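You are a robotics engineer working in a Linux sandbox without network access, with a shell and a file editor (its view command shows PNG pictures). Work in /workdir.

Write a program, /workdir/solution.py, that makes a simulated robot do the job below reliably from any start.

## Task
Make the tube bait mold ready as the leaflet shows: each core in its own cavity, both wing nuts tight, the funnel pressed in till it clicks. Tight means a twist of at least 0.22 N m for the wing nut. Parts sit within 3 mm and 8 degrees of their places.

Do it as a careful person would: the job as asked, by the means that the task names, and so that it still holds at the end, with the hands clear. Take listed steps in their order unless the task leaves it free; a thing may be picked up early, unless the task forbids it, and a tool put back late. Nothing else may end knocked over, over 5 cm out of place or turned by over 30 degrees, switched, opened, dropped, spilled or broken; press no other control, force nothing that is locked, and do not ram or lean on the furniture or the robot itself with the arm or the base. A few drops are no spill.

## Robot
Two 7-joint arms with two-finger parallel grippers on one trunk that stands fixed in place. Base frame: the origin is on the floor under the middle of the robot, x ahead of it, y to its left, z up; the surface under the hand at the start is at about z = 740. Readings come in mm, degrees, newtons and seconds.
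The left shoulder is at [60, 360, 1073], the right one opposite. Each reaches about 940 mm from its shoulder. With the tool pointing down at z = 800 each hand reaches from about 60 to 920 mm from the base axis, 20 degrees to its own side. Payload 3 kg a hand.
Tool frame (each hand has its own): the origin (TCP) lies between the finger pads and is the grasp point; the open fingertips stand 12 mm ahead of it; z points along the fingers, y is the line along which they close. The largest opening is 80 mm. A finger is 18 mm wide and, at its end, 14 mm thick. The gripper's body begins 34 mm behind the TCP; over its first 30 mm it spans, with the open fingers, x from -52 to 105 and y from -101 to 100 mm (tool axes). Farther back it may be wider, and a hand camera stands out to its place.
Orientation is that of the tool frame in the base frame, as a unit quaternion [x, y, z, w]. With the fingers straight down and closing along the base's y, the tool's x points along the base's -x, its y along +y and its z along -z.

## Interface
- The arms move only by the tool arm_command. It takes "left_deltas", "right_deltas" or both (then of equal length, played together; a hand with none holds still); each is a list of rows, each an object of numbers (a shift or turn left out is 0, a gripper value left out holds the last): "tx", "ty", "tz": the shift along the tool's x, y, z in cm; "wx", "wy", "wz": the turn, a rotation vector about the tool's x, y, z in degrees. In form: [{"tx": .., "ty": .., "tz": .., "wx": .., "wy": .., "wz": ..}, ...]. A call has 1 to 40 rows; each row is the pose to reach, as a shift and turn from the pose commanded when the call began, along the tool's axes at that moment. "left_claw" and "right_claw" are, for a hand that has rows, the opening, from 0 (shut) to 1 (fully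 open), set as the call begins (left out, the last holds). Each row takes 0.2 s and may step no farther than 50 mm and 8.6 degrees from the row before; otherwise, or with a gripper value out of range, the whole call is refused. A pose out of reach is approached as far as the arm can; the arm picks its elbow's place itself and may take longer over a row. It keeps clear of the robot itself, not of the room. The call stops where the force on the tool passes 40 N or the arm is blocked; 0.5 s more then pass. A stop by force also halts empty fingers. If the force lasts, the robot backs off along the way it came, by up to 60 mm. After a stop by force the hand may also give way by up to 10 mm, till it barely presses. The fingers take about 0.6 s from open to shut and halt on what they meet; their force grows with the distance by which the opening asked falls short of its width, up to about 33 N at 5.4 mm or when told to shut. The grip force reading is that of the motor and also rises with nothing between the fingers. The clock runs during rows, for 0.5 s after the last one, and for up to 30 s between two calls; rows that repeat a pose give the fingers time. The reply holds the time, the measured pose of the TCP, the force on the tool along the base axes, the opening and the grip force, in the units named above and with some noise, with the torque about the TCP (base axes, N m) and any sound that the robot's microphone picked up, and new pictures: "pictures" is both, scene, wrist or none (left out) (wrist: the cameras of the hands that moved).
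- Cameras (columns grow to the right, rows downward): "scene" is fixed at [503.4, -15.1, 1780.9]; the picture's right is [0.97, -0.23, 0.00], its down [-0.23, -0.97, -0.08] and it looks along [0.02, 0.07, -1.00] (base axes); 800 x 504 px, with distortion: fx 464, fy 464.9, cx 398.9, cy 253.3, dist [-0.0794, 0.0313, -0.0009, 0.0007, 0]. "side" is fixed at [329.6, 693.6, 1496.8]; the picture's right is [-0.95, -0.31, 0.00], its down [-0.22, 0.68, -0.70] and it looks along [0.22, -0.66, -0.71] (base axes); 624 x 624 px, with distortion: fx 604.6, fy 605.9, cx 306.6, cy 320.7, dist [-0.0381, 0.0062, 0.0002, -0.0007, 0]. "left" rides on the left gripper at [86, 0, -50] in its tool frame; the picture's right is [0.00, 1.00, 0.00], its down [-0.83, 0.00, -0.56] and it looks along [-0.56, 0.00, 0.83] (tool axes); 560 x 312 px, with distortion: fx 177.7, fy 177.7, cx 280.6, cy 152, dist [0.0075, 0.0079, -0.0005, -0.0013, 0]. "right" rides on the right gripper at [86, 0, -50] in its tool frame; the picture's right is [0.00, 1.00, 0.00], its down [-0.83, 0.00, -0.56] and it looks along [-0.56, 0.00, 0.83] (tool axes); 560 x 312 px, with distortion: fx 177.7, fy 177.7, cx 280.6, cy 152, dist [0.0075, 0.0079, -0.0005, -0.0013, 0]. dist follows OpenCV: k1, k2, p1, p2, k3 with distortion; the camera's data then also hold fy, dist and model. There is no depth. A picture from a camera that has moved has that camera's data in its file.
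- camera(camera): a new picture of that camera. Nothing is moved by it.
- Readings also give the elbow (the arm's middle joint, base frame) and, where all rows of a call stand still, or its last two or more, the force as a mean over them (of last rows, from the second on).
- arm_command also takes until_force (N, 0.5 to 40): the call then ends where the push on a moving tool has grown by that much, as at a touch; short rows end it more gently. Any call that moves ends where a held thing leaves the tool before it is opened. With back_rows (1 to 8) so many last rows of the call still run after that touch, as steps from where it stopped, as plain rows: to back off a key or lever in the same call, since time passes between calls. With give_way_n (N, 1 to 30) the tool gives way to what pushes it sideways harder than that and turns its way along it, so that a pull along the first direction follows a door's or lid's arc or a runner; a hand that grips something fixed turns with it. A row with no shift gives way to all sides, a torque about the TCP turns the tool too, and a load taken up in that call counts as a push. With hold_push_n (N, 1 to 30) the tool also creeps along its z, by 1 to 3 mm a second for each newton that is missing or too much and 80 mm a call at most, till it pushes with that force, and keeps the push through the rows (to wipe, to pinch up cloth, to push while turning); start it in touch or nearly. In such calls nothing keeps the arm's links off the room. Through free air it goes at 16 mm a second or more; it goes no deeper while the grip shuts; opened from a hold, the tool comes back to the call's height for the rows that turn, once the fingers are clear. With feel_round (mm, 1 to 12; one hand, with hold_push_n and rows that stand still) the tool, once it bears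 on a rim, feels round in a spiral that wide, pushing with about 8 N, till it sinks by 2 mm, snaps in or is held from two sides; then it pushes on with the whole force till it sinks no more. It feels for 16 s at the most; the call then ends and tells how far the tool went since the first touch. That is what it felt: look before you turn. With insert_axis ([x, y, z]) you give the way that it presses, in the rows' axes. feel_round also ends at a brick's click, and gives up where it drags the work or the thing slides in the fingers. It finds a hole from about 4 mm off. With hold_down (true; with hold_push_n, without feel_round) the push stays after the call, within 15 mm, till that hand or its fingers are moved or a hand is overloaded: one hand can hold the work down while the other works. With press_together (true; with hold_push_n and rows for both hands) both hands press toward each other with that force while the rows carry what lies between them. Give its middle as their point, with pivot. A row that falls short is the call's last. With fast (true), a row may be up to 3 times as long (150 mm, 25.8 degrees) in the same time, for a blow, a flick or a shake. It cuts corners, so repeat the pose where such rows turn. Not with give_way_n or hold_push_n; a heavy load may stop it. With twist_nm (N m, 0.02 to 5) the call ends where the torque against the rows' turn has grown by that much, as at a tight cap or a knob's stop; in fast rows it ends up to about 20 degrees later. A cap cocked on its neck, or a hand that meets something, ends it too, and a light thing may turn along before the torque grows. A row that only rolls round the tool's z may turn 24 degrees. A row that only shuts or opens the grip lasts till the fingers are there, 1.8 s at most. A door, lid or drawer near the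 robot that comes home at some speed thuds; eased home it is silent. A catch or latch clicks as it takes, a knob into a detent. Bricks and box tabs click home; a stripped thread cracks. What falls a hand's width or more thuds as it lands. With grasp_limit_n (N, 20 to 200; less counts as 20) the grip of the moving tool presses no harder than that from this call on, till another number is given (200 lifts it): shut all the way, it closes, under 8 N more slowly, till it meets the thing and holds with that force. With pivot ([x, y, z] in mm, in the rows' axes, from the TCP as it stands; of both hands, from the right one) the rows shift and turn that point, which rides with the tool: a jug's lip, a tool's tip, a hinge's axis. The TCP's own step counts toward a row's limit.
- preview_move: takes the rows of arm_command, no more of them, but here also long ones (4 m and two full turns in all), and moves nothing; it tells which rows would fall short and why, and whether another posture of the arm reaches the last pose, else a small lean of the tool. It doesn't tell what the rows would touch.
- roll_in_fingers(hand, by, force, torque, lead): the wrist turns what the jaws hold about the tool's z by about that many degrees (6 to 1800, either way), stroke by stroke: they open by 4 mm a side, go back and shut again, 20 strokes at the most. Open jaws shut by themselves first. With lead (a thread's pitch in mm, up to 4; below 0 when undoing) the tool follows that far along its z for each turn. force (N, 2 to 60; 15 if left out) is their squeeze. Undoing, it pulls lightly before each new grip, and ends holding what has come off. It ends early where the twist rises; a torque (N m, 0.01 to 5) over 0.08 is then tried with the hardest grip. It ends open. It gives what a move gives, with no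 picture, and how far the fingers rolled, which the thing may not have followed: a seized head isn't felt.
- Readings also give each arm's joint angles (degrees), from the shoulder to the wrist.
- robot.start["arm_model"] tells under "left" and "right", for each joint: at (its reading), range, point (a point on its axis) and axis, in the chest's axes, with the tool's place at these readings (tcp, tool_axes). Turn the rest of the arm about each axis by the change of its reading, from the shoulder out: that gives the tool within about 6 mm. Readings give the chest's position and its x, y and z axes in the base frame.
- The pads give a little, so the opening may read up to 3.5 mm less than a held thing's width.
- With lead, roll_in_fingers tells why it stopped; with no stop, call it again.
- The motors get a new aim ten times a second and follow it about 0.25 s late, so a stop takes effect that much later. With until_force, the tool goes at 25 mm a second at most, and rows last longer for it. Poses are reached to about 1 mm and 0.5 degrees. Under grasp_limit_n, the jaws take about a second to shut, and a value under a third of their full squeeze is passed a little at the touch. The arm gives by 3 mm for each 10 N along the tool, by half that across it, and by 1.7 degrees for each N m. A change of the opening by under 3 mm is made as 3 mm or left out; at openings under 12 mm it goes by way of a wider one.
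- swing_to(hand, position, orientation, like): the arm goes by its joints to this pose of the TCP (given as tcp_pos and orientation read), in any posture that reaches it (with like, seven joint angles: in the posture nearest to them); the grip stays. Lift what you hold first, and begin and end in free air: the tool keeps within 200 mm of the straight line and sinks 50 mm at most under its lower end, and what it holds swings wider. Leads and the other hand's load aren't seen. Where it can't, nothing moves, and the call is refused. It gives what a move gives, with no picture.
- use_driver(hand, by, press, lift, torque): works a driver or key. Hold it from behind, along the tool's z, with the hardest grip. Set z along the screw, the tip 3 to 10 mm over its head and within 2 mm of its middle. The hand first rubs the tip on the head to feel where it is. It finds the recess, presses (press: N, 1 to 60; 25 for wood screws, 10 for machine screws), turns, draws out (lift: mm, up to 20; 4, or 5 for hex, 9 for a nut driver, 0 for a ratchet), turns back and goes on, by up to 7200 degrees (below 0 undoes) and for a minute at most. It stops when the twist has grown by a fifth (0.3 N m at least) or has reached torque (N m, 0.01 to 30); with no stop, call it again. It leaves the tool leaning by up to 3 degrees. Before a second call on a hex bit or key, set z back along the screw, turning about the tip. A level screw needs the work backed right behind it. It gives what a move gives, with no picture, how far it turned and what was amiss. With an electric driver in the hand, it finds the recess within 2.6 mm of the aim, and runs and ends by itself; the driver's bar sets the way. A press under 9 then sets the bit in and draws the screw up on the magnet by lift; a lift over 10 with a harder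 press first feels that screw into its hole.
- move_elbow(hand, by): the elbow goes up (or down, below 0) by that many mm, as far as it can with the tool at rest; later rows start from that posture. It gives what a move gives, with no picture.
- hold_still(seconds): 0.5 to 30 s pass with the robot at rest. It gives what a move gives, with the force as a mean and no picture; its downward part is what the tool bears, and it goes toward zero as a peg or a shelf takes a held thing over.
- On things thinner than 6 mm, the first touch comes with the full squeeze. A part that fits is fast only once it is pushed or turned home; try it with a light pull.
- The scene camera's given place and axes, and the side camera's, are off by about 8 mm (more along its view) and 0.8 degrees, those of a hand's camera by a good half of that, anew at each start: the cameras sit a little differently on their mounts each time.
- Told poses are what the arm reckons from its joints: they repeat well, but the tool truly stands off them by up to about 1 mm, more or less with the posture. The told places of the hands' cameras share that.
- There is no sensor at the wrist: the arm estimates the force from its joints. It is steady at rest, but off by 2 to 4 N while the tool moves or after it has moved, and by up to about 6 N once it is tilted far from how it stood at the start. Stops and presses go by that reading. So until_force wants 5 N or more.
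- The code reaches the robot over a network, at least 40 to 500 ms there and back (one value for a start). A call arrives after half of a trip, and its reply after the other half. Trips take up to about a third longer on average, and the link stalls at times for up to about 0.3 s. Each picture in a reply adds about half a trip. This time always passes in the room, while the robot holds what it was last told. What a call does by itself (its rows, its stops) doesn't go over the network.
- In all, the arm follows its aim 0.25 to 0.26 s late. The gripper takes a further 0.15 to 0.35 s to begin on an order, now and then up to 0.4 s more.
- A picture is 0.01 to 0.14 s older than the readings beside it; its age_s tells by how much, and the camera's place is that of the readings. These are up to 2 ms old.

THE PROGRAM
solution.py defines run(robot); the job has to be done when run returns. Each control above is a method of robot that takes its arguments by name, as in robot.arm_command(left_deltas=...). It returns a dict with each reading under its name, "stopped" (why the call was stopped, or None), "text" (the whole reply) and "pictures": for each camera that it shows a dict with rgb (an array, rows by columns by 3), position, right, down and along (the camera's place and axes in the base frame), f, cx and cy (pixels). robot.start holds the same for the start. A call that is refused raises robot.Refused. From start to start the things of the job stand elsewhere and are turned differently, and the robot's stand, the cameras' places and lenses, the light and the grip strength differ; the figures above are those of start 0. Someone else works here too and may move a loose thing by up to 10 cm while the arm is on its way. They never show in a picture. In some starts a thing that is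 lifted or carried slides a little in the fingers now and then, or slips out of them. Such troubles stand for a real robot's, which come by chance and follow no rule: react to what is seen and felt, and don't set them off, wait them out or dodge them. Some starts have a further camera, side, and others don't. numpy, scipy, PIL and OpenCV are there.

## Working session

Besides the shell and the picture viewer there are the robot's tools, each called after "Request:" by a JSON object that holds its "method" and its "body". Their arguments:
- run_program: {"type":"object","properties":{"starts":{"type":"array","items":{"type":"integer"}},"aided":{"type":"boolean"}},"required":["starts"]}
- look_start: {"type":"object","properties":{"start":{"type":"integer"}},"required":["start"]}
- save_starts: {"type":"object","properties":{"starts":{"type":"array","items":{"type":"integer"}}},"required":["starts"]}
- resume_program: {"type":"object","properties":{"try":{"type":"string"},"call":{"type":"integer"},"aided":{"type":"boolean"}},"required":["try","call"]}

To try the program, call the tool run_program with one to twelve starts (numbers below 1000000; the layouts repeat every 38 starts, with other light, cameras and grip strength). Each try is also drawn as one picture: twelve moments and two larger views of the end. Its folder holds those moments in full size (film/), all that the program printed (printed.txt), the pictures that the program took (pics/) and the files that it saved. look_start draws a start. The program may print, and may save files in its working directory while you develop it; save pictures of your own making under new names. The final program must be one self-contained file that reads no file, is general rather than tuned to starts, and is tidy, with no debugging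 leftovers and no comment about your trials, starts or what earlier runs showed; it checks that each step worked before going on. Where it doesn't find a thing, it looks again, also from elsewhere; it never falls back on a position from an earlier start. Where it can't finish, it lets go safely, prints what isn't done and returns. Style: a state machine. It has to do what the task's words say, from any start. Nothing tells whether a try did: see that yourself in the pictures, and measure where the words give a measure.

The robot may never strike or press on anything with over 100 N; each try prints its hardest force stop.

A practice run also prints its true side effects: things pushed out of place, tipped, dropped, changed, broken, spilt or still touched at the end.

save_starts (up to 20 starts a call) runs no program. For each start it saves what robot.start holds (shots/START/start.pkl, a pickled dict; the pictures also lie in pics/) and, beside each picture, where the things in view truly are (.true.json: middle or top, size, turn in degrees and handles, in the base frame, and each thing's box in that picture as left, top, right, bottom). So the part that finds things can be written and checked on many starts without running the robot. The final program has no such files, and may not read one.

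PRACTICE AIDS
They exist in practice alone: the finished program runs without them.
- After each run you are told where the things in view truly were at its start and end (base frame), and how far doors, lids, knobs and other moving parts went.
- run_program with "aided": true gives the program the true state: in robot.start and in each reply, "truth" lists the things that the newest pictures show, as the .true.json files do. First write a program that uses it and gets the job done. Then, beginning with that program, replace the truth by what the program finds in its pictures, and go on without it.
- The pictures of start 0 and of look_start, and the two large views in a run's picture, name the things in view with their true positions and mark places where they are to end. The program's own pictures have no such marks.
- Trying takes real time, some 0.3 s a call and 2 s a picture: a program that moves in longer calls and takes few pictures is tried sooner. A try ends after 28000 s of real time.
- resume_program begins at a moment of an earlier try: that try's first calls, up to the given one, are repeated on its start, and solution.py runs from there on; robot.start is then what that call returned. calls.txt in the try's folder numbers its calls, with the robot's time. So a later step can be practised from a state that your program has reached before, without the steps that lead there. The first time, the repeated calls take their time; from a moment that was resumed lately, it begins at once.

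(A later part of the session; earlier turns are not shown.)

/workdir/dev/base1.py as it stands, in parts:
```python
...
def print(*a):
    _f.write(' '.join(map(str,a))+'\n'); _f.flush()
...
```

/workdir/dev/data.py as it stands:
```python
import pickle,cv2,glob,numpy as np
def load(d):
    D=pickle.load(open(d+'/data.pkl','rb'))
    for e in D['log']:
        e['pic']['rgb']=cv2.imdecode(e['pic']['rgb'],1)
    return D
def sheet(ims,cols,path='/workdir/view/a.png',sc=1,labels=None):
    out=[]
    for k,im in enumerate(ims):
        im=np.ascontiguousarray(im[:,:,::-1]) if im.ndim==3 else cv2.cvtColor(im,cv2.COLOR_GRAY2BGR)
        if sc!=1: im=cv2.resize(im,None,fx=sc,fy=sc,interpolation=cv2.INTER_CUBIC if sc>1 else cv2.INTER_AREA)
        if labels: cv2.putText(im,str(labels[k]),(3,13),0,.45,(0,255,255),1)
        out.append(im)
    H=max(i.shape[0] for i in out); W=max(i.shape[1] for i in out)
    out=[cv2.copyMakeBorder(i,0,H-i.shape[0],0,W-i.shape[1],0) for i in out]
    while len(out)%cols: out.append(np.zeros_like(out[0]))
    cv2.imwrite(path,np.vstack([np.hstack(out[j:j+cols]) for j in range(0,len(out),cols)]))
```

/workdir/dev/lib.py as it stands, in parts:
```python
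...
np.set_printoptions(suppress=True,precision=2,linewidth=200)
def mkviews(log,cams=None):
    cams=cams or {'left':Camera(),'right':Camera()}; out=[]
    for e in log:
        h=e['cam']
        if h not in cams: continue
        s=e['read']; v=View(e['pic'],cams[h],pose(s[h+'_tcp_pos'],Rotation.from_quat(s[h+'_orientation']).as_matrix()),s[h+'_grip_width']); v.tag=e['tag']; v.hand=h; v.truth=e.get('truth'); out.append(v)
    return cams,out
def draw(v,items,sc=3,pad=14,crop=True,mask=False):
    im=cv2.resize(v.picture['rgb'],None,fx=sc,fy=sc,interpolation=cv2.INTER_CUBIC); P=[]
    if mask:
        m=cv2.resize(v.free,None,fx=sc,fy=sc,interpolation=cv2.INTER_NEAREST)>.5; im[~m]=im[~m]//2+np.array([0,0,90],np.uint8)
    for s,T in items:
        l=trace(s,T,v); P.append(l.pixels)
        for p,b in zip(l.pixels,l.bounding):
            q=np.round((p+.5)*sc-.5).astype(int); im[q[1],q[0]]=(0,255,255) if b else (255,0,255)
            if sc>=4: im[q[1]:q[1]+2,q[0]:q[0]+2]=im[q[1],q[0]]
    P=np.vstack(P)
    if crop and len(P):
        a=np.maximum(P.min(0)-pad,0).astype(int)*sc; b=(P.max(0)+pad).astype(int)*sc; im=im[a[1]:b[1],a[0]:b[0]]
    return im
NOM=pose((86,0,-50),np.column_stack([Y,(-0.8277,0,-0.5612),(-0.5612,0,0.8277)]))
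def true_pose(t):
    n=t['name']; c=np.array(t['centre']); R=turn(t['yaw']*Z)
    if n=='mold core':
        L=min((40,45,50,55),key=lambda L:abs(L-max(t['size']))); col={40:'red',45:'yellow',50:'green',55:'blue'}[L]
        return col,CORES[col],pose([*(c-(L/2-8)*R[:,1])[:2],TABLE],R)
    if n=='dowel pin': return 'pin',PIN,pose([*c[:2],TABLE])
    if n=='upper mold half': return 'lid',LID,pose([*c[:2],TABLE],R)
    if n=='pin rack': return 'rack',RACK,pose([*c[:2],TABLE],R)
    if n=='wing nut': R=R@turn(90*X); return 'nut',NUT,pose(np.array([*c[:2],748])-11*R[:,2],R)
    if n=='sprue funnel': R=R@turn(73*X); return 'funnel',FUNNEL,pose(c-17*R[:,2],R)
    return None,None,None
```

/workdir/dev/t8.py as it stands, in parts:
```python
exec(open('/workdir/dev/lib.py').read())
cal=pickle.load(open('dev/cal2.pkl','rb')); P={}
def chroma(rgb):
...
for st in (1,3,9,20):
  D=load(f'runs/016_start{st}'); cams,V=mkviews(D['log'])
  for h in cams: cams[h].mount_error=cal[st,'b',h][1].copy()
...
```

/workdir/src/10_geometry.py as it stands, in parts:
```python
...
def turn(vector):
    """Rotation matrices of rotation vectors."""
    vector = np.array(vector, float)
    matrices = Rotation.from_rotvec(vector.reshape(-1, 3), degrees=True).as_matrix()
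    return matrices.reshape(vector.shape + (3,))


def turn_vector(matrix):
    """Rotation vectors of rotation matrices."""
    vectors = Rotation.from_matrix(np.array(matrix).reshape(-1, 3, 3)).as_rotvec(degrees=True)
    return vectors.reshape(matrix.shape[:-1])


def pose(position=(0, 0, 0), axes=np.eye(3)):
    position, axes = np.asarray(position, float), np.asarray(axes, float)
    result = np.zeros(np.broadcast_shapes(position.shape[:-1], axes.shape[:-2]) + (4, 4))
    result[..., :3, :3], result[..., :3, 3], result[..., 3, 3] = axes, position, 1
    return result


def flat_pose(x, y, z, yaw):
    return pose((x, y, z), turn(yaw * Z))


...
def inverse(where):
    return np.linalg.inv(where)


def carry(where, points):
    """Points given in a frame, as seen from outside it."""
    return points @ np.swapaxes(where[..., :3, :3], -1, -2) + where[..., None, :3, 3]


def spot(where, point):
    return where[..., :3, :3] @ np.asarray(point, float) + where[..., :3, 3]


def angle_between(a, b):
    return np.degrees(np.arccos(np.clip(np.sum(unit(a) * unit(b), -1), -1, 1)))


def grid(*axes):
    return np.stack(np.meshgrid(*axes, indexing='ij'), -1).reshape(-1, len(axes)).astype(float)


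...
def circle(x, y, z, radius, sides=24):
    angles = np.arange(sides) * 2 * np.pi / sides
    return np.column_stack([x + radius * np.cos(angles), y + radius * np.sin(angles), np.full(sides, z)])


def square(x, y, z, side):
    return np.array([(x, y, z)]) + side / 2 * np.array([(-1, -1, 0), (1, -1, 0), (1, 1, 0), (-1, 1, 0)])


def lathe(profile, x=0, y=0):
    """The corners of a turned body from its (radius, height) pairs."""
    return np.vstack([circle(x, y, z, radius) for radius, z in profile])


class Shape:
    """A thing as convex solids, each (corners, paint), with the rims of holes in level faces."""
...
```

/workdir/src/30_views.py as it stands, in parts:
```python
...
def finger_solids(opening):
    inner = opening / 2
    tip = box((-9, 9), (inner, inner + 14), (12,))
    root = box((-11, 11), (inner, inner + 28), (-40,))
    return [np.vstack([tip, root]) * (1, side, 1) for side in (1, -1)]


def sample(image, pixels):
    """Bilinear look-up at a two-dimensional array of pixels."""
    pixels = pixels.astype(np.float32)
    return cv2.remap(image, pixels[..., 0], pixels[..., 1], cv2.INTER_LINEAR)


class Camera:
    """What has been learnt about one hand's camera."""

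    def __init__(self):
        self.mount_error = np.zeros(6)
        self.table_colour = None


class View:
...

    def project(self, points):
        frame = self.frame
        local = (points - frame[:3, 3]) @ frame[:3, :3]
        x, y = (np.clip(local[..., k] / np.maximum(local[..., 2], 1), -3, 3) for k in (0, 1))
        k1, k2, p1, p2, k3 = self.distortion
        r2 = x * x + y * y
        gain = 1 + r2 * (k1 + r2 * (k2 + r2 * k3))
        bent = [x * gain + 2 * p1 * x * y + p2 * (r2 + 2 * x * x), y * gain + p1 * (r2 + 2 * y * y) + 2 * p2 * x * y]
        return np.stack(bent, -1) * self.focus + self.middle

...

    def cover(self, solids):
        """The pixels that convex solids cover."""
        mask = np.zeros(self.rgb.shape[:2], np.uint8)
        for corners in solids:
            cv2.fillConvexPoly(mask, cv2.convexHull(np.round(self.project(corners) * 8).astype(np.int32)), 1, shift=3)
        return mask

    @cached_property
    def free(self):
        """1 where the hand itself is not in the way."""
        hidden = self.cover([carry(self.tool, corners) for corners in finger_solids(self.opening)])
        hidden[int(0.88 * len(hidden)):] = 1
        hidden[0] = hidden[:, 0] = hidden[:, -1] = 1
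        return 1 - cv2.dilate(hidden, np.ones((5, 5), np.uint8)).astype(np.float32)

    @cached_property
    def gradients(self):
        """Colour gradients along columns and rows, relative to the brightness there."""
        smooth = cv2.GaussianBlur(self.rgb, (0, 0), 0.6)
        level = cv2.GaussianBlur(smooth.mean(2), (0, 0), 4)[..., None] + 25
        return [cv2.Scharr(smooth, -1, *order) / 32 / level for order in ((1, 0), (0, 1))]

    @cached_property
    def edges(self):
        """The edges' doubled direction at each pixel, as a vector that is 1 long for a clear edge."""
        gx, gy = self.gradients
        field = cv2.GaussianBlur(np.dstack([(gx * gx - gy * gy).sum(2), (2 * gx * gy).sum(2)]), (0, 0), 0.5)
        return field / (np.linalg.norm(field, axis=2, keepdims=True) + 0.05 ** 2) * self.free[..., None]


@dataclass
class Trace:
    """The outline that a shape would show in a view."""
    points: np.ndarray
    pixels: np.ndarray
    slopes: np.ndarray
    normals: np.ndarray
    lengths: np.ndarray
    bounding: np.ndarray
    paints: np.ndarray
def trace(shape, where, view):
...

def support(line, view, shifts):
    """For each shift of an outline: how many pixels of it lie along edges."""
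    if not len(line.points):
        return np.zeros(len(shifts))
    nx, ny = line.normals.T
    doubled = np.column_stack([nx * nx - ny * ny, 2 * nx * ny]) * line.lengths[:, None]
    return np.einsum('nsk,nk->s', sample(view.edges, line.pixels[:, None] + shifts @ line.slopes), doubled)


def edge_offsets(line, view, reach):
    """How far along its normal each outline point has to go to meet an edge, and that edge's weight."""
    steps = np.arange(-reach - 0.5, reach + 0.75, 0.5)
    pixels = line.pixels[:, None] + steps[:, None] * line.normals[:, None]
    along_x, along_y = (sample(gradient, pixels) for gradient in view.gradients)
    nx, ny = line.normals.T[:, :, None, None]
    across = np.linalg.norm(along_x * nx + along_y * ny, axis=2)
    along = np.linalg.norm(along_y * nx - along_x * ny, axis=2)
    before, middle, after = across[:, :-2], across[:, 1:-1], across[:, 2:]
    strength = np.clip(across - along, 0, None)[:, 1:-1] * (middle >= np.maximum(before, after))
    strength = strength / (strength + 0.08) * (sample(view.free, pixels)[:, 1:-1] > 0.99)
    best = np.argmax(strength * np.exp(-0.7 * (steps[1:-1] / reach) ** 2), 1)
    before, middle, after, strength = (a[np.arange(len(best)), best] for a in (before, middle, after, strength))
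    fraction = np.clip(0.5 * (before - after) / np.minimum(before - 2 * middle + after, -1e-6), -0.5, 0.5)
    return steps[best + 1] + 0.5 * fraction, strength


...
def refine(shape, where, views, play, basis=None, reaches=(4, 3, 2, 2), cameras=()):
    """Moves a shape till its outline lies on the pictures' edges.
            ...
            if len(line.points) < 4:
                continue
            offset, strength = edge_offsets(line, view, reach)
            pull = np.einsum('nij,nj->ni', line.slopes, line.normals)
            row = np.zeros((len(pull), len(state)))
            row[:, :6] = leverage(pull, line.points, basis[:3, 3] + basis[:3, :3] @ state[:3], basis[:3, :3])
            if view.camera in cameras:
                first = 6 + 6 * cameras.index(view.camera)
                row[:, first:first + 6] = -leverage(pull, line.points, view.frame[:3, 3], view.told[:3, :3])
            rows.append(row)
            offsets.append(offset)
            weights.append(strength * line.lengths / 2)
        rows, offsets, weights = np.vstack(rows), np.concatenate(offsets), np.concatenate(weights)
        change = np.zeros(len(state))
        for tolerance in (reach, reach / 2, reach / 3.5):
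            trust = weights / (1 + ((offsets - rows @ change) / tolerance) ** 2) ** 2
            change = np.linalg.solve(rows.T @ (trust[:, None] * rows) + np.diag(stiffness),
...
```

View /workdir/view/a.png

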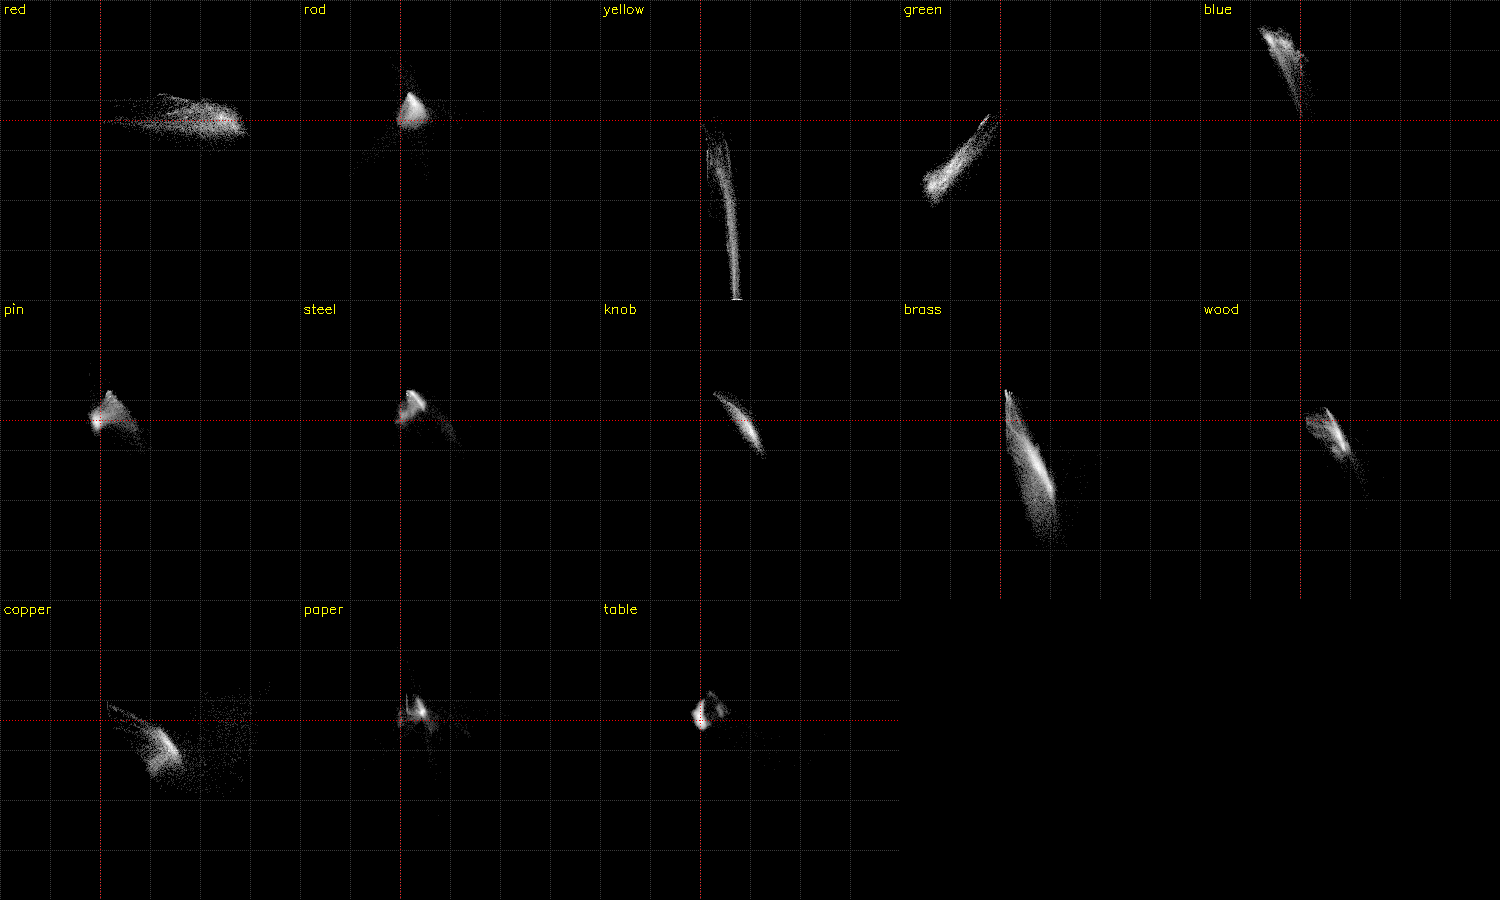

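View /workdir/view/b.png

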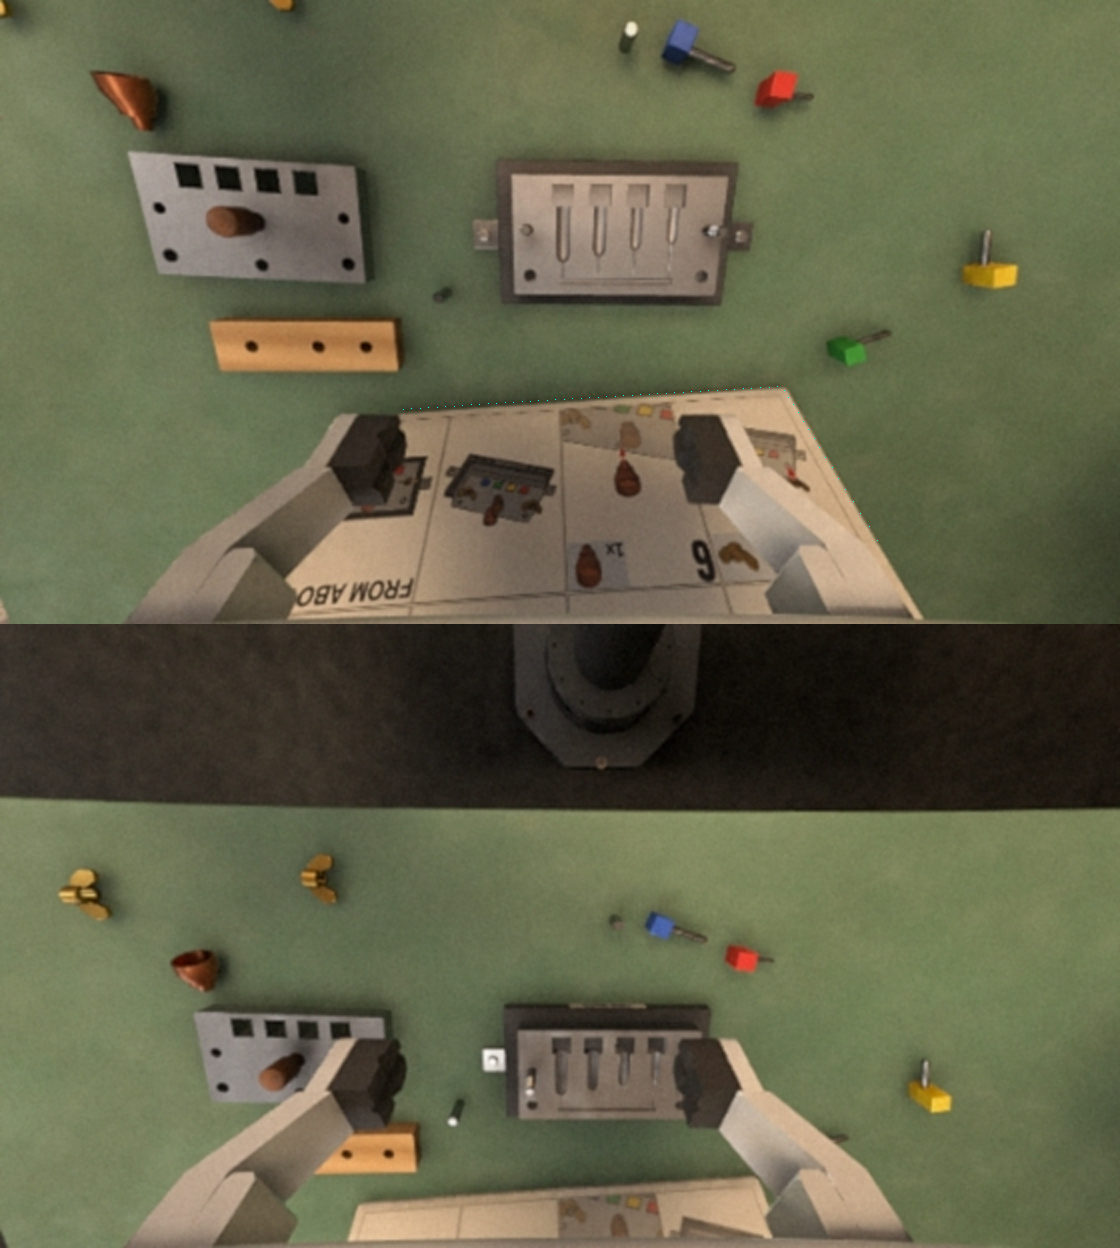

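```bash
cd /workdir; cat > src/20_parts.py <<'E'


# ---------------------------------------------------------------- the things of the job

PLATE = 28.0
LID_TOP = PLATE + 16
POCKETS = [(u, -30.9) for u in (-42, -14, 14, 42)]
DOWELS = [(-68, 30), (68, 30)]
STUDS = [(-68, -6), (68, -6)]
SPRUE = (0, 34)


def mold_shape():
    solids = [(box((-80, 80), (-45, 45), (12, PLATE)), ''), (box((-94, 94), (-57, 57), (0, 12)), '')]
    solids += [(lathe([(3.8, PLATE), (3.8, 55.2)], *stud), '') for stud in STUDS]
    rims = [circle(*hole, PLATE, 5.1) for hole in DOWELS] + [square(*pocket, PLATE, 16.6) for pocket in POCKETS]
    return Shape(solids, rims + [box((-45, 45), (31.4, 36.6), (PLATE,))[[0, 1, 3, 2]]], 2.5)


def lid_shape():
    knob = lathe([(8, 16), (11, 30), (11, 41), (9.5, 44.5), (6.5, 46)])
    rims = [circle(*hole, 16, 5.3) for hole in DOWELS] + [circle(*hole, 16, 4.4) for hole in STUDS]
    rims += [circle(*SPRUE, 16, 5)] + [square(*pocket, 16, 17.6) for pocket in POCKETS]
    return Shape([(box((-80, 80), (-45, 45), (0, 16)), ''), (knob, 'knob')], rims, 2.5)


def core_shape(paint, length, radius):
    rod = lathe([(radius, 7.7), (radius, length - 10), (1, length - 8)])[:, [0, 2, 1]] + 8 * Z
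    return Shape([(box((-7.7, 7.7), (-7.7, 7.7), (0, 22.7)), paint), (rod, '')])


def nut_shape():
    outline = (7.5, 1), (20, 13), (19.2, 20), (16.8, 22), (11.5, 21.8), (5.5, 11.3)
    wing = np.array([(x, y, z) for x, z in outline for y in (-1, 1)])
    return Shape([(lathe([(7.6, 0), (7.1, 12)]), 'brass'), (wing, 'brass'), (wing * (-1, 1, 1), 'brass')], step=1)


PIN_SHAPE = Shape([(lathe([(4.2, 0), (4.9, 0.9), (4.9, 24.8), (4.1, 25.7)]), '')])
FUNNEL_SHAPE = Shape([(lathe([(3.2, 0), (3.5, 10)]), 'copper'), (lathe([(8, 10), (12.6, 25), (12.9, 34)]), 'copper')])
RACK_SHAPE = Shape([(box((-75, 75), (-22, 22), (0, 16)), 'wood')], step=4)
LEAFLET_SHAPE = Shape([(np.array([(x, y + back, z) for x in (-210, 210) for y, z in ((0, 0), (134, 265))
                                  for back in (0, 1)]), 'paper')], step=8)
PADS_SHAPE = Shape([(box((-8.5, 8.8), (side * 40, side * 49.1), (-5.2, 9.9)), '') for side in (1, -1)], step=1)


@dataclass(frozen=True)
class Rest:
    """A way to lie on a level surface: the turn from upright, and the yaw after which it looks the same."""
    tip: tuple
    period: float
    roll: float = 0


@dataclass(eq=False)
class Kind:
    """A sort of thing. Its frame has z up as it sits in the mold; middle is a point of its body."""
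    name: str
    shape: Shape
    paint: str
    middle: float
    rests: list

    def resting(self, rest, x, y, z, yaw):
        """Its pose with the middle over (x, y) on a surface at height z."""
        tipped = pose(axes=turn(rest.tip)) @ pose(-self.middle * Z)
        return flat_pose(x, y, z - carry(tipped, self.shape.corners)[:, 2].min(), yaw) @ tipped

    def centre(self, where):
        return spot(where, self.middle * Z)


UPRIGHT = (0, 0, 0)
CORE_RESTS = [Rest(tip, 360) for tip in (UPRIGHT, (0, 90, 0), (0, -90, 0), (0, 180, 0), (90, 0, 0))]
CORES = [Kind(f'{paint} core', core_shape(paint, length, radius), paint, 11.5, CORE_RESTS)
         for paint, length, radius in (('red', 40, 2), ('yellow', 45, 2.4), ('green', 50, 2.8), ('blue', 55, 3))]
PIN = Kind('dowel pin', PIN_SHAPE, 'odd', 13, [Rest(UPRIGHT, 0), Rest((90, 0, 0), 180)])
LID = Kind('upper half', lid_shape(), 'grey', 8, [Rest(UPRIGHT, 360)])
NUT = Kind('wing nut', nut_shape(), 'brass', 10, [Rest(UPRIGHT, 180), Rest((90, 0, 0), 360, 12)])
FUNNEL = Kind('funnel', FUNNEL_SHAPE, 'copper', 21, [Rest(UPRIGHT, 0), Rest((73, 0, 0), 360), Rest((180, 0, 0), 0)])
MOLD = Kind('lower half', mold_shape(), 'grey', 14, [Rest(UPRIGHT, 360)])
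RACK = Kind('rack', RACK_SHAPE, 'wood', 8, [Rest(UPRIGHT, 180)])
LEAFLET = Kind('leaflet', LEAFLET_SHAPE, 'paper', 0, [Rest(UPRIGHT, 360)])

# Each paint is a stretch of tints, log(red / green) and log(blue / green) less the table's, and a width.
PAINTS = {
    'table': ((0, -0.05), (0.01, 0.11), 0.07),
    'grey': ((0.11, 0.28), (0.23, 0.1), 0.09),
    'red': ((0.7, 0.1), (1.5, -0.08), 0.2),
    'yellow': ((0.22, -0.75), (0.36, -2.2), 0.17),
    'green': ((-0.2, -0.12), (-0.9, -0.9), 0.13),
    'blue': ((-0.1, 0.52), (-0.35, 1.0), 0.18),
    'brass': ((0.22, -0.22), (0.45, -0.85), 0.17),
    'wood': ((0.32, 0), (0.47, -0.33), 0.09),
    'knob': ((0.38, 0.08), (0.6, -0.25), 0.1),
    'copper': ((0.58, -0.15), (0.9, -0.5), 0.2),
}
E
python3 - <<'E'
s=open('/workdir/src/30_views.py').read()
a=s.index('class Camera:'); b=s.index('    def project(')
s=s[:a]+'''def tints(rgb):
    """log(red / green), log(blue / green) and log brightness."""
    logs = np.log(cv2.GaussianBlur(rgb, (0, 0), 0.7) + 8)
    return np.dstack([logs[..., 0] - logs[..., 1], logs[..., 2] - logs[..., 1], logs.mean(2)])


class Camera:
    """What is known about one hand's camera."""

    def __init__(self, picture, tool):
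        told = pose(picture['position'], np.column_stack([picture[k] for k in ('right', 'down', 'along')]))
        self.told_mount = inverse(tool) @ told
        self.mount_error = np.zeros(6)
        self.table_tint = np.zeros(3, np.float32)

    @property
    def mount(self):
        return self.told_mount @ pose(self.mount_error[:3], turn(self.mount_error[3:]))

    def learn(self, views):
        """Takes the table's colour from the views, and a first correction of the mount from the finger pads."""
        colours = np.vstack([tints(view.rgb)[::3, ::3].reshape(-1, 3) for view in views])
        greenness = -(2 * colours[:, 0] + colours[:, 1])
        self.table_tint = np.median(colours[greenness > np.percentile(greenness, 95) - 0.2], 0)
        mean = dict(views[0].picture, rgb=np.mean([view.rgb for view in views], 0))
        pads = View(mean, self, pose(), None)
        shifts = grid(*[np.arange(-15, 15.1, 1.25)] * 3)
        shift = shifts[np.argmax(support(trace(PADS_SHAPE, pose(), pads), pads, shifts))]
        found = refine(PADS_SHAPE, pose(shift), [pads], (5, 5, 5, 0.01, 0.01, 0.01))
        self.mount_error[:3] -= found[:3, 3] @ self.told_mount[:3, :3]


class View:
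    """A picture from a hand's camera."""

    def __init__(self, picture, camera, tool, opening):
        self.picture, self.camera, self.tool, self.opening = picture, camera, tool, opening
        self.rgb = picture['rgb'].astype(np.float32)
        self.focus = np.array([picture['f'], picture.get('fy', picture['f'])])
        self.middle = np.array([picture['cx'], picture['cy']])
        self.distortion = picture.get('dist', np.zeros(5))
        self.painted = {}

    @property
    def frame(self):
        return self.tool @ self.camera.mount

'''+s[b:]
a=s.index('    @cached_property\n    def free'); b=s.index('    @cached_property\n    def gradients')
s=s[:a]+'''    @cached_property
    def free(self):
        """1 where the hand itself is not in the way."""
        fingers = [] if self.opening is None else finger_solids(self.opening)
        hidden = self.cover([carry(self.tool, corners) for corners in fingers])
        if fingers:
            hidden[int(0.88 * len(hidden)):] = 1
        hidden[0] = hidden[:, 0] = hidden[:, -1] = 1
        return 1 - cv2.dilate(hidden, np.ones((5, 5), np.uint8)).astype(np.float32)

    @cached_property
    def tint(self):
        return tints(self.rgb) - self.camera.table_tint

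    def paint(self, name):
        """How much each pixel looks like a paint. 'odd' is whatever small thing stands out from its ground."""
        if name not in self.painted:
            if name == 'odd':
                ground = cv2.medianBlur(self.picture['rgb'], 21).astype(np.float32)
                apart = np.linalg.norm((tints(self.rgb) - tints(ground)) * (3, 2, 1), axis=2)
                result = 1 - 1 / (1 + (apart / 0.25) ** 2)
            elif name == 'paper':
                result = self.paint('grey') * np.clip(1 + 2.5 * self.tint[..., 2], 0, 1)
            else:
                pale, deep, width = map(np.array, PAINTS[name])
                tint, stretch = self.tint[..., :2] - pale, deep - pale
                along = np.clip(tint @ stretch / (stretch @ stretch), 0, 1)
                result = 1 / (1 + (np.linalg.norm(tint - along[..., None] * stretch, axis=2) / width) ** 4)
            self.painted[name] = result.astype(np.float32)
        return self.painted[name]

'''+s[b:]
s=s.replace("view.frame[:3, 3], view.told[:3, :3])","view.frame[:3, 3], view.frame[:3, :3])")
a=s.index('def support('); b=s.index('def edge_offsets(')
s=s[:a]+'''def support(line, view, shifts=np.zeros((1, 3))):
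    """For each shift of an outline: how many pixels of it lie along edges and bound its own paint."""
    if not len(line.points):
        return np.zeros(len(shifts))
    nx, ny = line.normals.T
    doubled = np.column_stack([nx * nx - ny * ny, 2 * nx * ny]) * line.lengths[:, None]
    pixels = line.pixels[:, None] + shifts @ line.slopes
    total = np.einsum('nsk,nk->s', sample(view.edges, pixels), doubled)
    for paint in set(line.paints[line.bounding]) - {''}:
        own = line.bounding & (line.paints == paint)
        inside, outside = (sample(view.paint(paint), pixels[own] + step * line.normals[own, None]) for step in (-1.5, 1.8))
        total += line.lengths[own] @ (inside - outside)
    return total


'''+s[b:]
open('/workdir/src/30_views.py','w').write(s)
E
cat > src/40_finding.py <<'E'


# ---------------------------------------------------------------- finding things

CELL = 2.0
CHART_CORNER = np.array([100.0, -850.0])
CHART_SIZE = (560, 850)


@dataclass(eq=False)
class Thing:
    kind: Kind
    pose: np.ndarray
    quality: float = 0.0
    score: float = 0.0

    @property
    def centre(self):
        return self.kind.centre(self.pose)

    @property
    def solids(self):
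        return [carry(self.pose, corners) for corners, _ in self.kind.shape.solids]


def cell_of(xy):
    return np.clip(np.round((np.asarray(xy)[..., :2] - CHART_CORNER) / CELL).astype(int), 0, np.array(CHART_SIZE) - 1)


def look_up(chart, xy):
    cells = cell_of(xy)
    return chart[cells[..., 0], cells[..., 1]]


def heights(solids):
    """A chart of the highest top over each place of the table."""
    chart = np.full(CHART_SIZE, TABLE, np.float32)
    for corners in sorted(solids, key=lambda corners: corners[:, 2].max()):
        outline = np.round((corners[:, 1::-1] - CHART_CORNER[::-1]) / CELL * 8).astype(np.int32)
        cv2.fillConvexPoly(chart, cv2.convexHull(outline), float(corners[:, 2].max()), shift=3)
    return chart


def disc(radius):
    return cv2.getStructuringElement(cv2.MORPH_ELLIPSE, (2 * round(radius / CELL) + 1,) * 2)


class Mosaic:
    """Views laid onto a chart of the table at given heights."""

    def __init__(self, views, level):
        places = grid(*map(np.arange, CHART_SIZE)).reshape(*CHART_SIZE, 2) * CELL + CHART_CORNER
        points = np.dstack([places, np.broadcast_to(level, CHART_SIZE)])
        self.views = views
        self.pixels = [view.project(points).astype(np.float32) for view in views]
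        self.sharpness = [(300 / np.linalg.norm(points - view.frame[:3, 3], axis=2)).astype(np.float32) ** 3
                          for view in views]

    def chart(self, paint, known=()):
        """How much of a paint the views agree on at each place, leaving out what known solids cover."""
        total, weights = np.zeros(CHART_SIZE, np.float32), np.full(CHART_SIZE, 0.02, np.float32)
        for view, pixels, sharpness in zip(self.views, self.pixels, self.sharpness):
            open_pixels = view.free * (1 - cv2.dilate(view.cover(known), np.ones((5, 5), np.uint8)))
            weight = sample(open_pixels, pixels) * sharpness
            total += weight * sample(view.paint(paint), pixels)
            weights += weight
        return total / weights


def peaks(chart, count, apart):
    """The highest places of a chart that lie apart from each other, with their values."""
    chart = chart.copy()
    for _ in range(count):
        row, column = np.unravel_index(np.argmax(chart), chart.shape)
        yield np.array([row, column]) * CELL + CHART_CORNER, chart[row, column]
        cv2.circle(chart, (int(column), int(row)), round(apart / CELL), -9, -1)


def table_area(mosaic):
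    """The chart's cells that belong to the green table top."""
    green = cv2.morphologyEx((mosaic.chart('table') > 0.6).astype(np.uint8), cv2.MORPH_OPEN, disc(12))
    patches = cv2.findContours(green, cv2.RETR_EXTERNAL, cv2.CHAIN_APPROX_SIMPLE)[0]
    area = np.zeros(CHART_SIZE, np.uint8)
    if patches:
        cv2.fillConvexPoly(area, cv2.convexHull(max(patches, key=cv2.contourArea)), 1)
    return area


def slabs(inside, around, area, size, yaws, count):
    """Places and yaws where a rectangle of one chart lies in a frame of the other."""
    half = np.array(size) / 2
    reach = np.arange(-round(np.hypot(*half) / CELL) - 10, round(np.hypot(*half) / CELL) + 11) * CELL
    offsets = grid(reach, reach).reshape(len(reach), len(reach), 2)
    responses = []
    for yaw in yaws:
        margin = (np.abs(offsets @ turn(yaw * Z)[:2, :2]) - half).max(2)
        body, frame = (mask.astype(np.float32) / mask.sum() for mask in (margin < 0, (margin > 2) & (margin < 14)))
        responses.append(cv2.filter2D(inside, -1, body) + cv2.filter2D(around, -1, frame))
    best = np.argmax(responses, 0)
    return [(place, yaws[look_up(best, place)]) for place, _ in peaks(np.max(responses, 0) * area, count, 80)]


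def judge(kind, where, views):
    lines = [trace(kind.shape, where, view) for view in views]
    total = sum(support(line, view)[0] for line, view in zip(lines, views))
    length = sum(line.lengths.sum() for line in lines)
    return Thing(kind, where, total / (length + 20), total - 0.3 * length)


def locate(kind, place, level, views, reach, yaws=None, rests=None):
    """The resting pose within reach of a place that the views bear out best."""
    steps = np.linspace(-reach, reach, 2 * min(round(reach / 1.3), 9) + 1)
    shifts = grid(steps, steps, (0,))
    guesses = []
    for rest in rests or kind.rests:
        for yaw in np.arange(0, max(rest.period, 1), 15) if yaws is None else yaws:
            where = kind.resting(rest, *place[:2], level, yaw)
            lines = [trace(kind.shape, where, view) for view in views]
            scores = sum(support(line, view, shifts) - 0.3 * line.lengths.sum() for line, view in zip(lines, views))
            guesses.append((scores.max(), pose(shifts[scores.argmax()]) @ where, yaw, rest))
    found = []
    for _, where, yaw, rest in sorted(guesses, key=lambda guess: -guess[0])[:5]:
        play = 4, 4, 0.4, 0.1, rest.roll + 0.1, 10 if rest.period else 0.1
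        where = refine(kind.shape, where, views, play, pose(kind.centre(where), turn(yaw * Z)), (3, 2, 2))
        found.append(judge(kind, where, views))
    return max(found, key=lambda thing: thing.score)


def best_views(views, point, count):
    """The nearest views that show a point."""
    showing = [view for view in views if sample(view.free, view.project(np.reshape(point, (1, 1, 3))))[0, 0] > 0.99]
    return sorted(showing, key=lambda view: np.linalg.norm(view.frame[:3, 3] - point))[:count]


def locate_slab(kind, place, yaw, views):
    yaws = [yaw + flip + step for flip in np.arange(0, kind.rests[0].period, 180) for step in range(-9, 10, 3)]
    return locate(kind, place, TABLE, best_views(views, np.append(place, TABLE), 4) or views, 14, yaws)


def find_leaflet(views, mosaic, area):
    """The leaflet, by the paper strip at its foot, with bare table before it."""
    bare = mosaic.chart('table')
    (place, yaw), = slabs(mosaic.chart('paper'), 2 * bare, area, (420, 24), np.arange(-130, -49, 4), 1)
    return locate(LEAFLET, place - 12 * turn(yaw * Z)[:2, 1], TABLE, views, 18, yaw + np.arange(-4, 5, 2))


def find_slabs(kinds, views, mosaic, area, known):
    """The best match for each of some flat kinds of one paint, each in a place of its own."""
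    size = np.ptp(kinds[-1].shape.corners, axis=0)[:2]
    places = slabs(mosaic.chart(kinds[0].paint, known), mosaic.chart('table', known), area, size,
                   np.arange(0, 180, 10), len(kinds) + 1)
    matches = [[locate_slab(kind, place, yaw, views) for place, yaw in places] for kind in kinds]
    choices = ([row[k] for row, k in zip(matches, order)] for order in itertools.permutations(range(len(places)), len(kinds)))
    return max(choices, key=lambda things: sum(thing.quality for thing in things))


def find_parts(kind, count, views, mosaic, area, floor, known):
    """The best matches for a small kind among the patches of its paint."""
    chart = cv2.GaussianBlur(mosaic.chart(kind.paint, known) * area, (0, 0), (3 if kind is PIN else 5) / CELL)
    found = []
    for place, value in peaks(chart, count + (4 if kind is PIN else 2), 22):
        level = look_up(floor, place)
        near = best_views(views, np.append(place, level + 8), 3)
        if value > 0.08 and near:
            thing = locate(kind, place, level, near, 8)
            thing.value = value
            found.append(thing)
    return found
E
python3 - <<'E'
s=open('/workdir/dev/lib.py').read()
a=s.index('def mkviews'); b=s.index('def draw')
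s=s[:a]+'''def mkviews(log):
    cams={}; out=[]
    for e in log:
        h=e['cam']
        if h not in('left','right'): continue
        s=e['read']; T=pose(s[h+'_tcp_pos'],Rotation.from_quat(s[h+'_orientation']).as_matrix())
        cams.setdefault(h,Camera(e['pic'],T))
        v=View(e['pic'],cams[h],T,s[h+'_grip_width']); v.tag=e['tag']; v.hand=h; v.truth=e.get('truth'); out.append(v)
    return cams,out
'''+s[b:]
a=s.index('def true_pose')
s=s[:a]+'''def true_thing(t):
    n=t['name']; c=np.array(t['centre']); R=turn(t['yaw']*Z)
    if n=='mold core':
        k=int(np.argmin(abs(np.array((40,45,50,55))-max(t['size'])))); L=40+5*k
        return Thing(CORES[k],pose([*(c-(L/2-8)*R[:,1])[:2],c[2]-11.5],R))
    if n=='dowel pin': return Thing(PIN,pose(c-13*Z))
    if n=='upper mold half': return Thing(LID,pose(c-23*Z,R))
    if n=='pin rack': return Thing(RACK,pose([*c[:2],TABLE],R))
    if n=='wing nut': R=R@turn(t['tilt']*X); return Thing(NUT,pose(c-11*R[:,2],R))
    if n=='sprue funnel': R=R@turn(t['tilt']*X); return Thing(FUNNEL,pose(c-17*R[:,2],R))
    if n=='mold leaflet': return Thing(LEAFLET,flat_pose(*c[:2],TABLE,t['yaw'])@pose((0,-96.5,0)))
def true_things(seen):
    T=[true_thing(t) for t in seen]; T=[t for t in T if t]
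    r=[t for t in T if t.kind is RACK]
    if r: T.append(Thing(MOLD,flat_pose(r[0].pose[0,3]-95,r[0].pose[1,3]+260,TABLE,-90)))
    return T
def versus(t,TT):
    o=min((u for u in TT if u.kind is t.kind),key=lambda u:np.linalg.norm(u.centre-t.centre))
    a=np.linalg.norm(turn_vector(o.pose[:3,:3].T@t.pose[:3,:3]))
    if t.kind in(PIN,FUNNEL,NUT): a=angle_between(o.pose[:3,2],t.pose[:3,2])
    if t.kind is RACK: a=min(a,180-a)
    return np.linalg.norm(o.centre-t.centre),a
'''
open('/workdir/dev/lib.py','w').write(s)
E
cat > dev/t9.py <<'E'
exec(open('/workdir/dev/lib.py').read())
cal=pickle.load(open('dev/cal2.pkl','rb'))
for st in (1,3,9,20):
  D=load(f'runs/016_start{st}'); cams,V=mkviews(D['log']); TT=true_things(D['seen']); t0=time.time()
  V=[v for v in V if v.tag=='survey']
  for h,c in cams.items():
    c.learn([v for v in V if v.hand==h]); P=(inverse(NOM@pose(cal[st,'b',h][1][:3],turn(cal[st,'b',h][1][3:])))[:3,3]-inverse(c.mount)[:3,3]); print(' ',h,c.table_tint,P)
  def rep(t): d,a=versus(t,TT); print('   %-12s q %.2f s %4.0f v %.2f  off %.1f %.0f  %s'%(t.kind.name,t.quality,t.score,getattr(t,'value',0),d,a,'' if d<6 else '   <<<'),round(time.time()-t0,1))
  mo=Mosaic(V,TABLE+8); area=table_area(mo)
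  L=find_leaflet(V,mo,area); rep(L)
  M,Ld=find_slabs([MOLD,LID],V,mo,area,L.solids); rep(M); rep(Ld)
  R,=find_slabs([RACK],V,mo,area,L.solids); rep(R)
  floor=heights(M.solids[:2]+Ld.solids[:1]+R.solids); mo=Mosaic(V,floor+9); known=L.solids+Ld.solids[1:]+R.solids; area=cv2.erode(area,disc(10)); ims=[]
  for k,n in [(c,1) for c in CORES]+[(FUNNEL,1),(NUT,2),(PIN,2)]:
    if k is PIN: known+=M.solids+Ld.solids
    F=sorted(find_parts(k,n,V,mo,area,floor,known),key=lambda t:-t.quality)
    if k in(PIN,NUT): ims.append((255*mo.chart(k.paint,known)*(area*.7+.3)).astype(np.uint8)[100:450,80:720])
    for t in F[:n+1]: rep(t)
    for t in F[:n]: known+=t.solids
  if st in(9,):sheet(ims,2)
E
python3 dev/t9.py | grep -v "core.*off [0-2]\.. [0-9] "
```

```text
  left [-0.08 -0.29  4.62] [-0.18 -0.08  0.26]
  right [-0.07 -0.27  5.11] [0.28 0.01 0.39]
   leaflet      q 0.02 s -378 v 0.00  off 251.9 25     <<< 1.6
   lower half   q 0.47 s  819 v 0.00  off 7.4 0     <<< 5.0
   upper half   q 0.94 s 1671 v 0.00  off 1.3 0   5.0
   rack         q 0.11 s -211 v 0.00  off 298.3 4     <<< 6.0
   red core     q 0.30 s    7 v 0.22  off 356.8 174     <<< 7.5
   yellow core  q 0.25 s  -12 v 0.10  off 226.2 171     <<< 8.5
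   green core   q 0.28 s    0 v 0.22  off 7.2 173     <<< 9.8
   blue core    q 0.24 s  -18 v 0.15  off 14.8 180     <<< 11.4
   funnel       q 0.34 s   10 v 0.10  off 313.1 73     <<< 11.7
   funnel       q 0.33 s   12 v 0.15  off 293.1 145     <<< 11.7
   wing nut     q 0.72 s  162 v 0.79  off 1.6 0   12.7
   wing nut     q 0.42 s   42 v 0.41  off 9.6 72     <<< 12.7
   wing nut     q 0.39 s   37 v 0.61  off 13.5 60     <<< 12.7
   dowel pin    q 0.55 s   40 v 0.75  off 2.2 0   13.3
   dowel pin    q 0.34 s   11 v 0.75  off 230.3 90     <<< 13.3
   dowel pin    q 0.28 s    2 v 0.76  off 319.0 90     <<< 13.3
  left [-0.08 -0.32  4.7 ] [-0.17 -0.29  0.11]
  right [-0.08 -0.32  4.69] [-0.06  0.12  0.33]
   leaflet      q 0.08 s -456 v 0.00  off 379.5 0     <<< 1.6
   lower half   q 0.36 s  310 v 0.00  off 19.9 0     <<< 5.2
   upper half   q 0.88 s 1463 v 0.00  off 3.2 0   5.2
   rack         q 1.39 s 1221 v 0.00  off 3.5 0   6.0
   red core     q 0.46 s   24 v 0.40  off 444.4 92     <<< 7.5
   yellow core  q 0.26 s   -7 v 0.11  off 763.4 82     <<< 9.2
   green core   q 0.26 s  -11 v 0.23  off 18.2 90     <<< 11.0
   blue core    q 0.85 s  234 v 0.75  off 3.2 1   12.2
   blue core    q 0.22 s  -24 v 0.08  off 13.0 24     <<< 12.2
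   funnel       q 0.87 s  203 v 0.88  off 1.9 86   12.7
   funnel       q 0.37 s   12 v 0.30  off 436.0 87     <<< 12.7
   wing nut     q 0.87 s  160 v 0.88  off 4.2 2   13.7
   wing nut     q 0.67 s  142 v 0.88  off 3.4 1   13.7
   wing nut     q 0.49 s   56 v 0.60  off 8.8 76     <<< 13.7
   dowel pin    q 0.46 s   16 v 0.88  off 231.4 90     <<< 14.2
   dowel pin    q 0.37 s   10 v 0.75  off 208.8 90     <<< 14.2
   dowel pin    q 0.28 s    4 v 0.73  off 216.4 90     <<< 14.2
  left [-0.06 -0.29  4.86] [0.24 0.04 0.76]
  right [-0.1  -0.28  4.91] [ 0.21  0.29 -0.23]
   leaflet      q 0.02 s -580 v 0.00  off 450.4 18     <<< 1.9
   lower half   q 0.41 s  499 v 0.00  off 18.0 1     <<< 6.2
   upper half   q 0.68 s 1213 v 0.00  off 3.9 0   6.2
   rack         q 0.79 s  274 v 0.00  off 20.0 5     <<< 7.2
   red core     q 0.87 s  137 v 0.87  off 4.6 8   8.6
   red core     q 0.33 s   13 v 0.24  off 273.3 180     <<< 8.6
   yellow core  q 0.82 s  174 v 0.77  off 4.2 1   9.9
   yellow core  q 0.23 s  -17 v 0.30  off 396.3 115     <<< 9.9
   green core   q 0.23 s  -22 v 0.18  off 14.8 25     <<< 11.8
   blue core    q 0.24 s  -14 v 0.12  off 12.0 2     <<< 13.6
   funnel       q 0.92 s   89 v 0.70  off 3.5 85   14.0
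   funnel       q 0.39 s   18 v 0.22  off 417.1 63     <<< 14.0
   wing nut     q 0.77 s  154 v 0.88  off 3.2 2   15.0
   wing nut     q 0.75 s  147 v 0.39  off 4.2 3   15.0
   wing nut     q 0.58 s   39 v 0.77  off 4.6 2   15.0
   dowel pin    q 0.42 s   13 v 0.92  off 69.8 90     <<< 15.5
   dowel pin    q 0.31 s    7 v 0.76  off 284.5 0     <<< 15.5
   dowel pin    q 0.26 s    1 v 0.71  off 243.3 90     <<< 15.5
  left [-0.07 -0.25  5.08] [-0.01  0.36 -1.05]
  right [-0.11 -0.24  4.91] [-0.07  0.43 -0.28]
   leaflet      q 0.03 s -714 v 0.00  off 598.9 8     <<< 2.0
   lower half   q 0.41 s  509 v 0.00  off 15.4 0     <<< 6.3
   upper half   q 0.12 s -348 v 0.00  off 352.5 109     <<< 6.3
   rack         q 0.85 s  329 v 0.00  off 22.0 2     <<< 7.2
   red core     q 0.37 s   20 v 0.12  off 421.8 180     <<< 9.0
   yellow core  q 0.20 s  -28 v 0.17  off 340.2 90     <<< 10.1
   green core   q 0.35 s   27 v 0.16  off 10.6 90     <<< 12.0
   blue core    q 0.30 s    8 v 0.10  off 10.3 90     <<< 13.8
   funnel       q 0.73 s   79 v 0.92  off 3.8 97   14.1
   funnel       q 0.34 s   13 v 0.28  off 21.8 27     <<< 14.1
   wing nut     q 0.62 s  119 v 0.77  off 2.5 2   15.3
   wing nut     q 0.41 s   40 v 0.40  off 12.8 74     <<< 15.3
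   wing nut     q 0.34 s   17 v 0.37  off 9.8 81     <<< 15.3
   dowel pin    q 0.62 s   68 v 0.73  off 2.6 0   15.9
   dowel pin    q 0.41 s   19 v 0.74  off 10.0 90     <<< 15.9
   dowel pin    q 0.29 s    5 v 0.70  off 254.7 90     <<< 15.9
```

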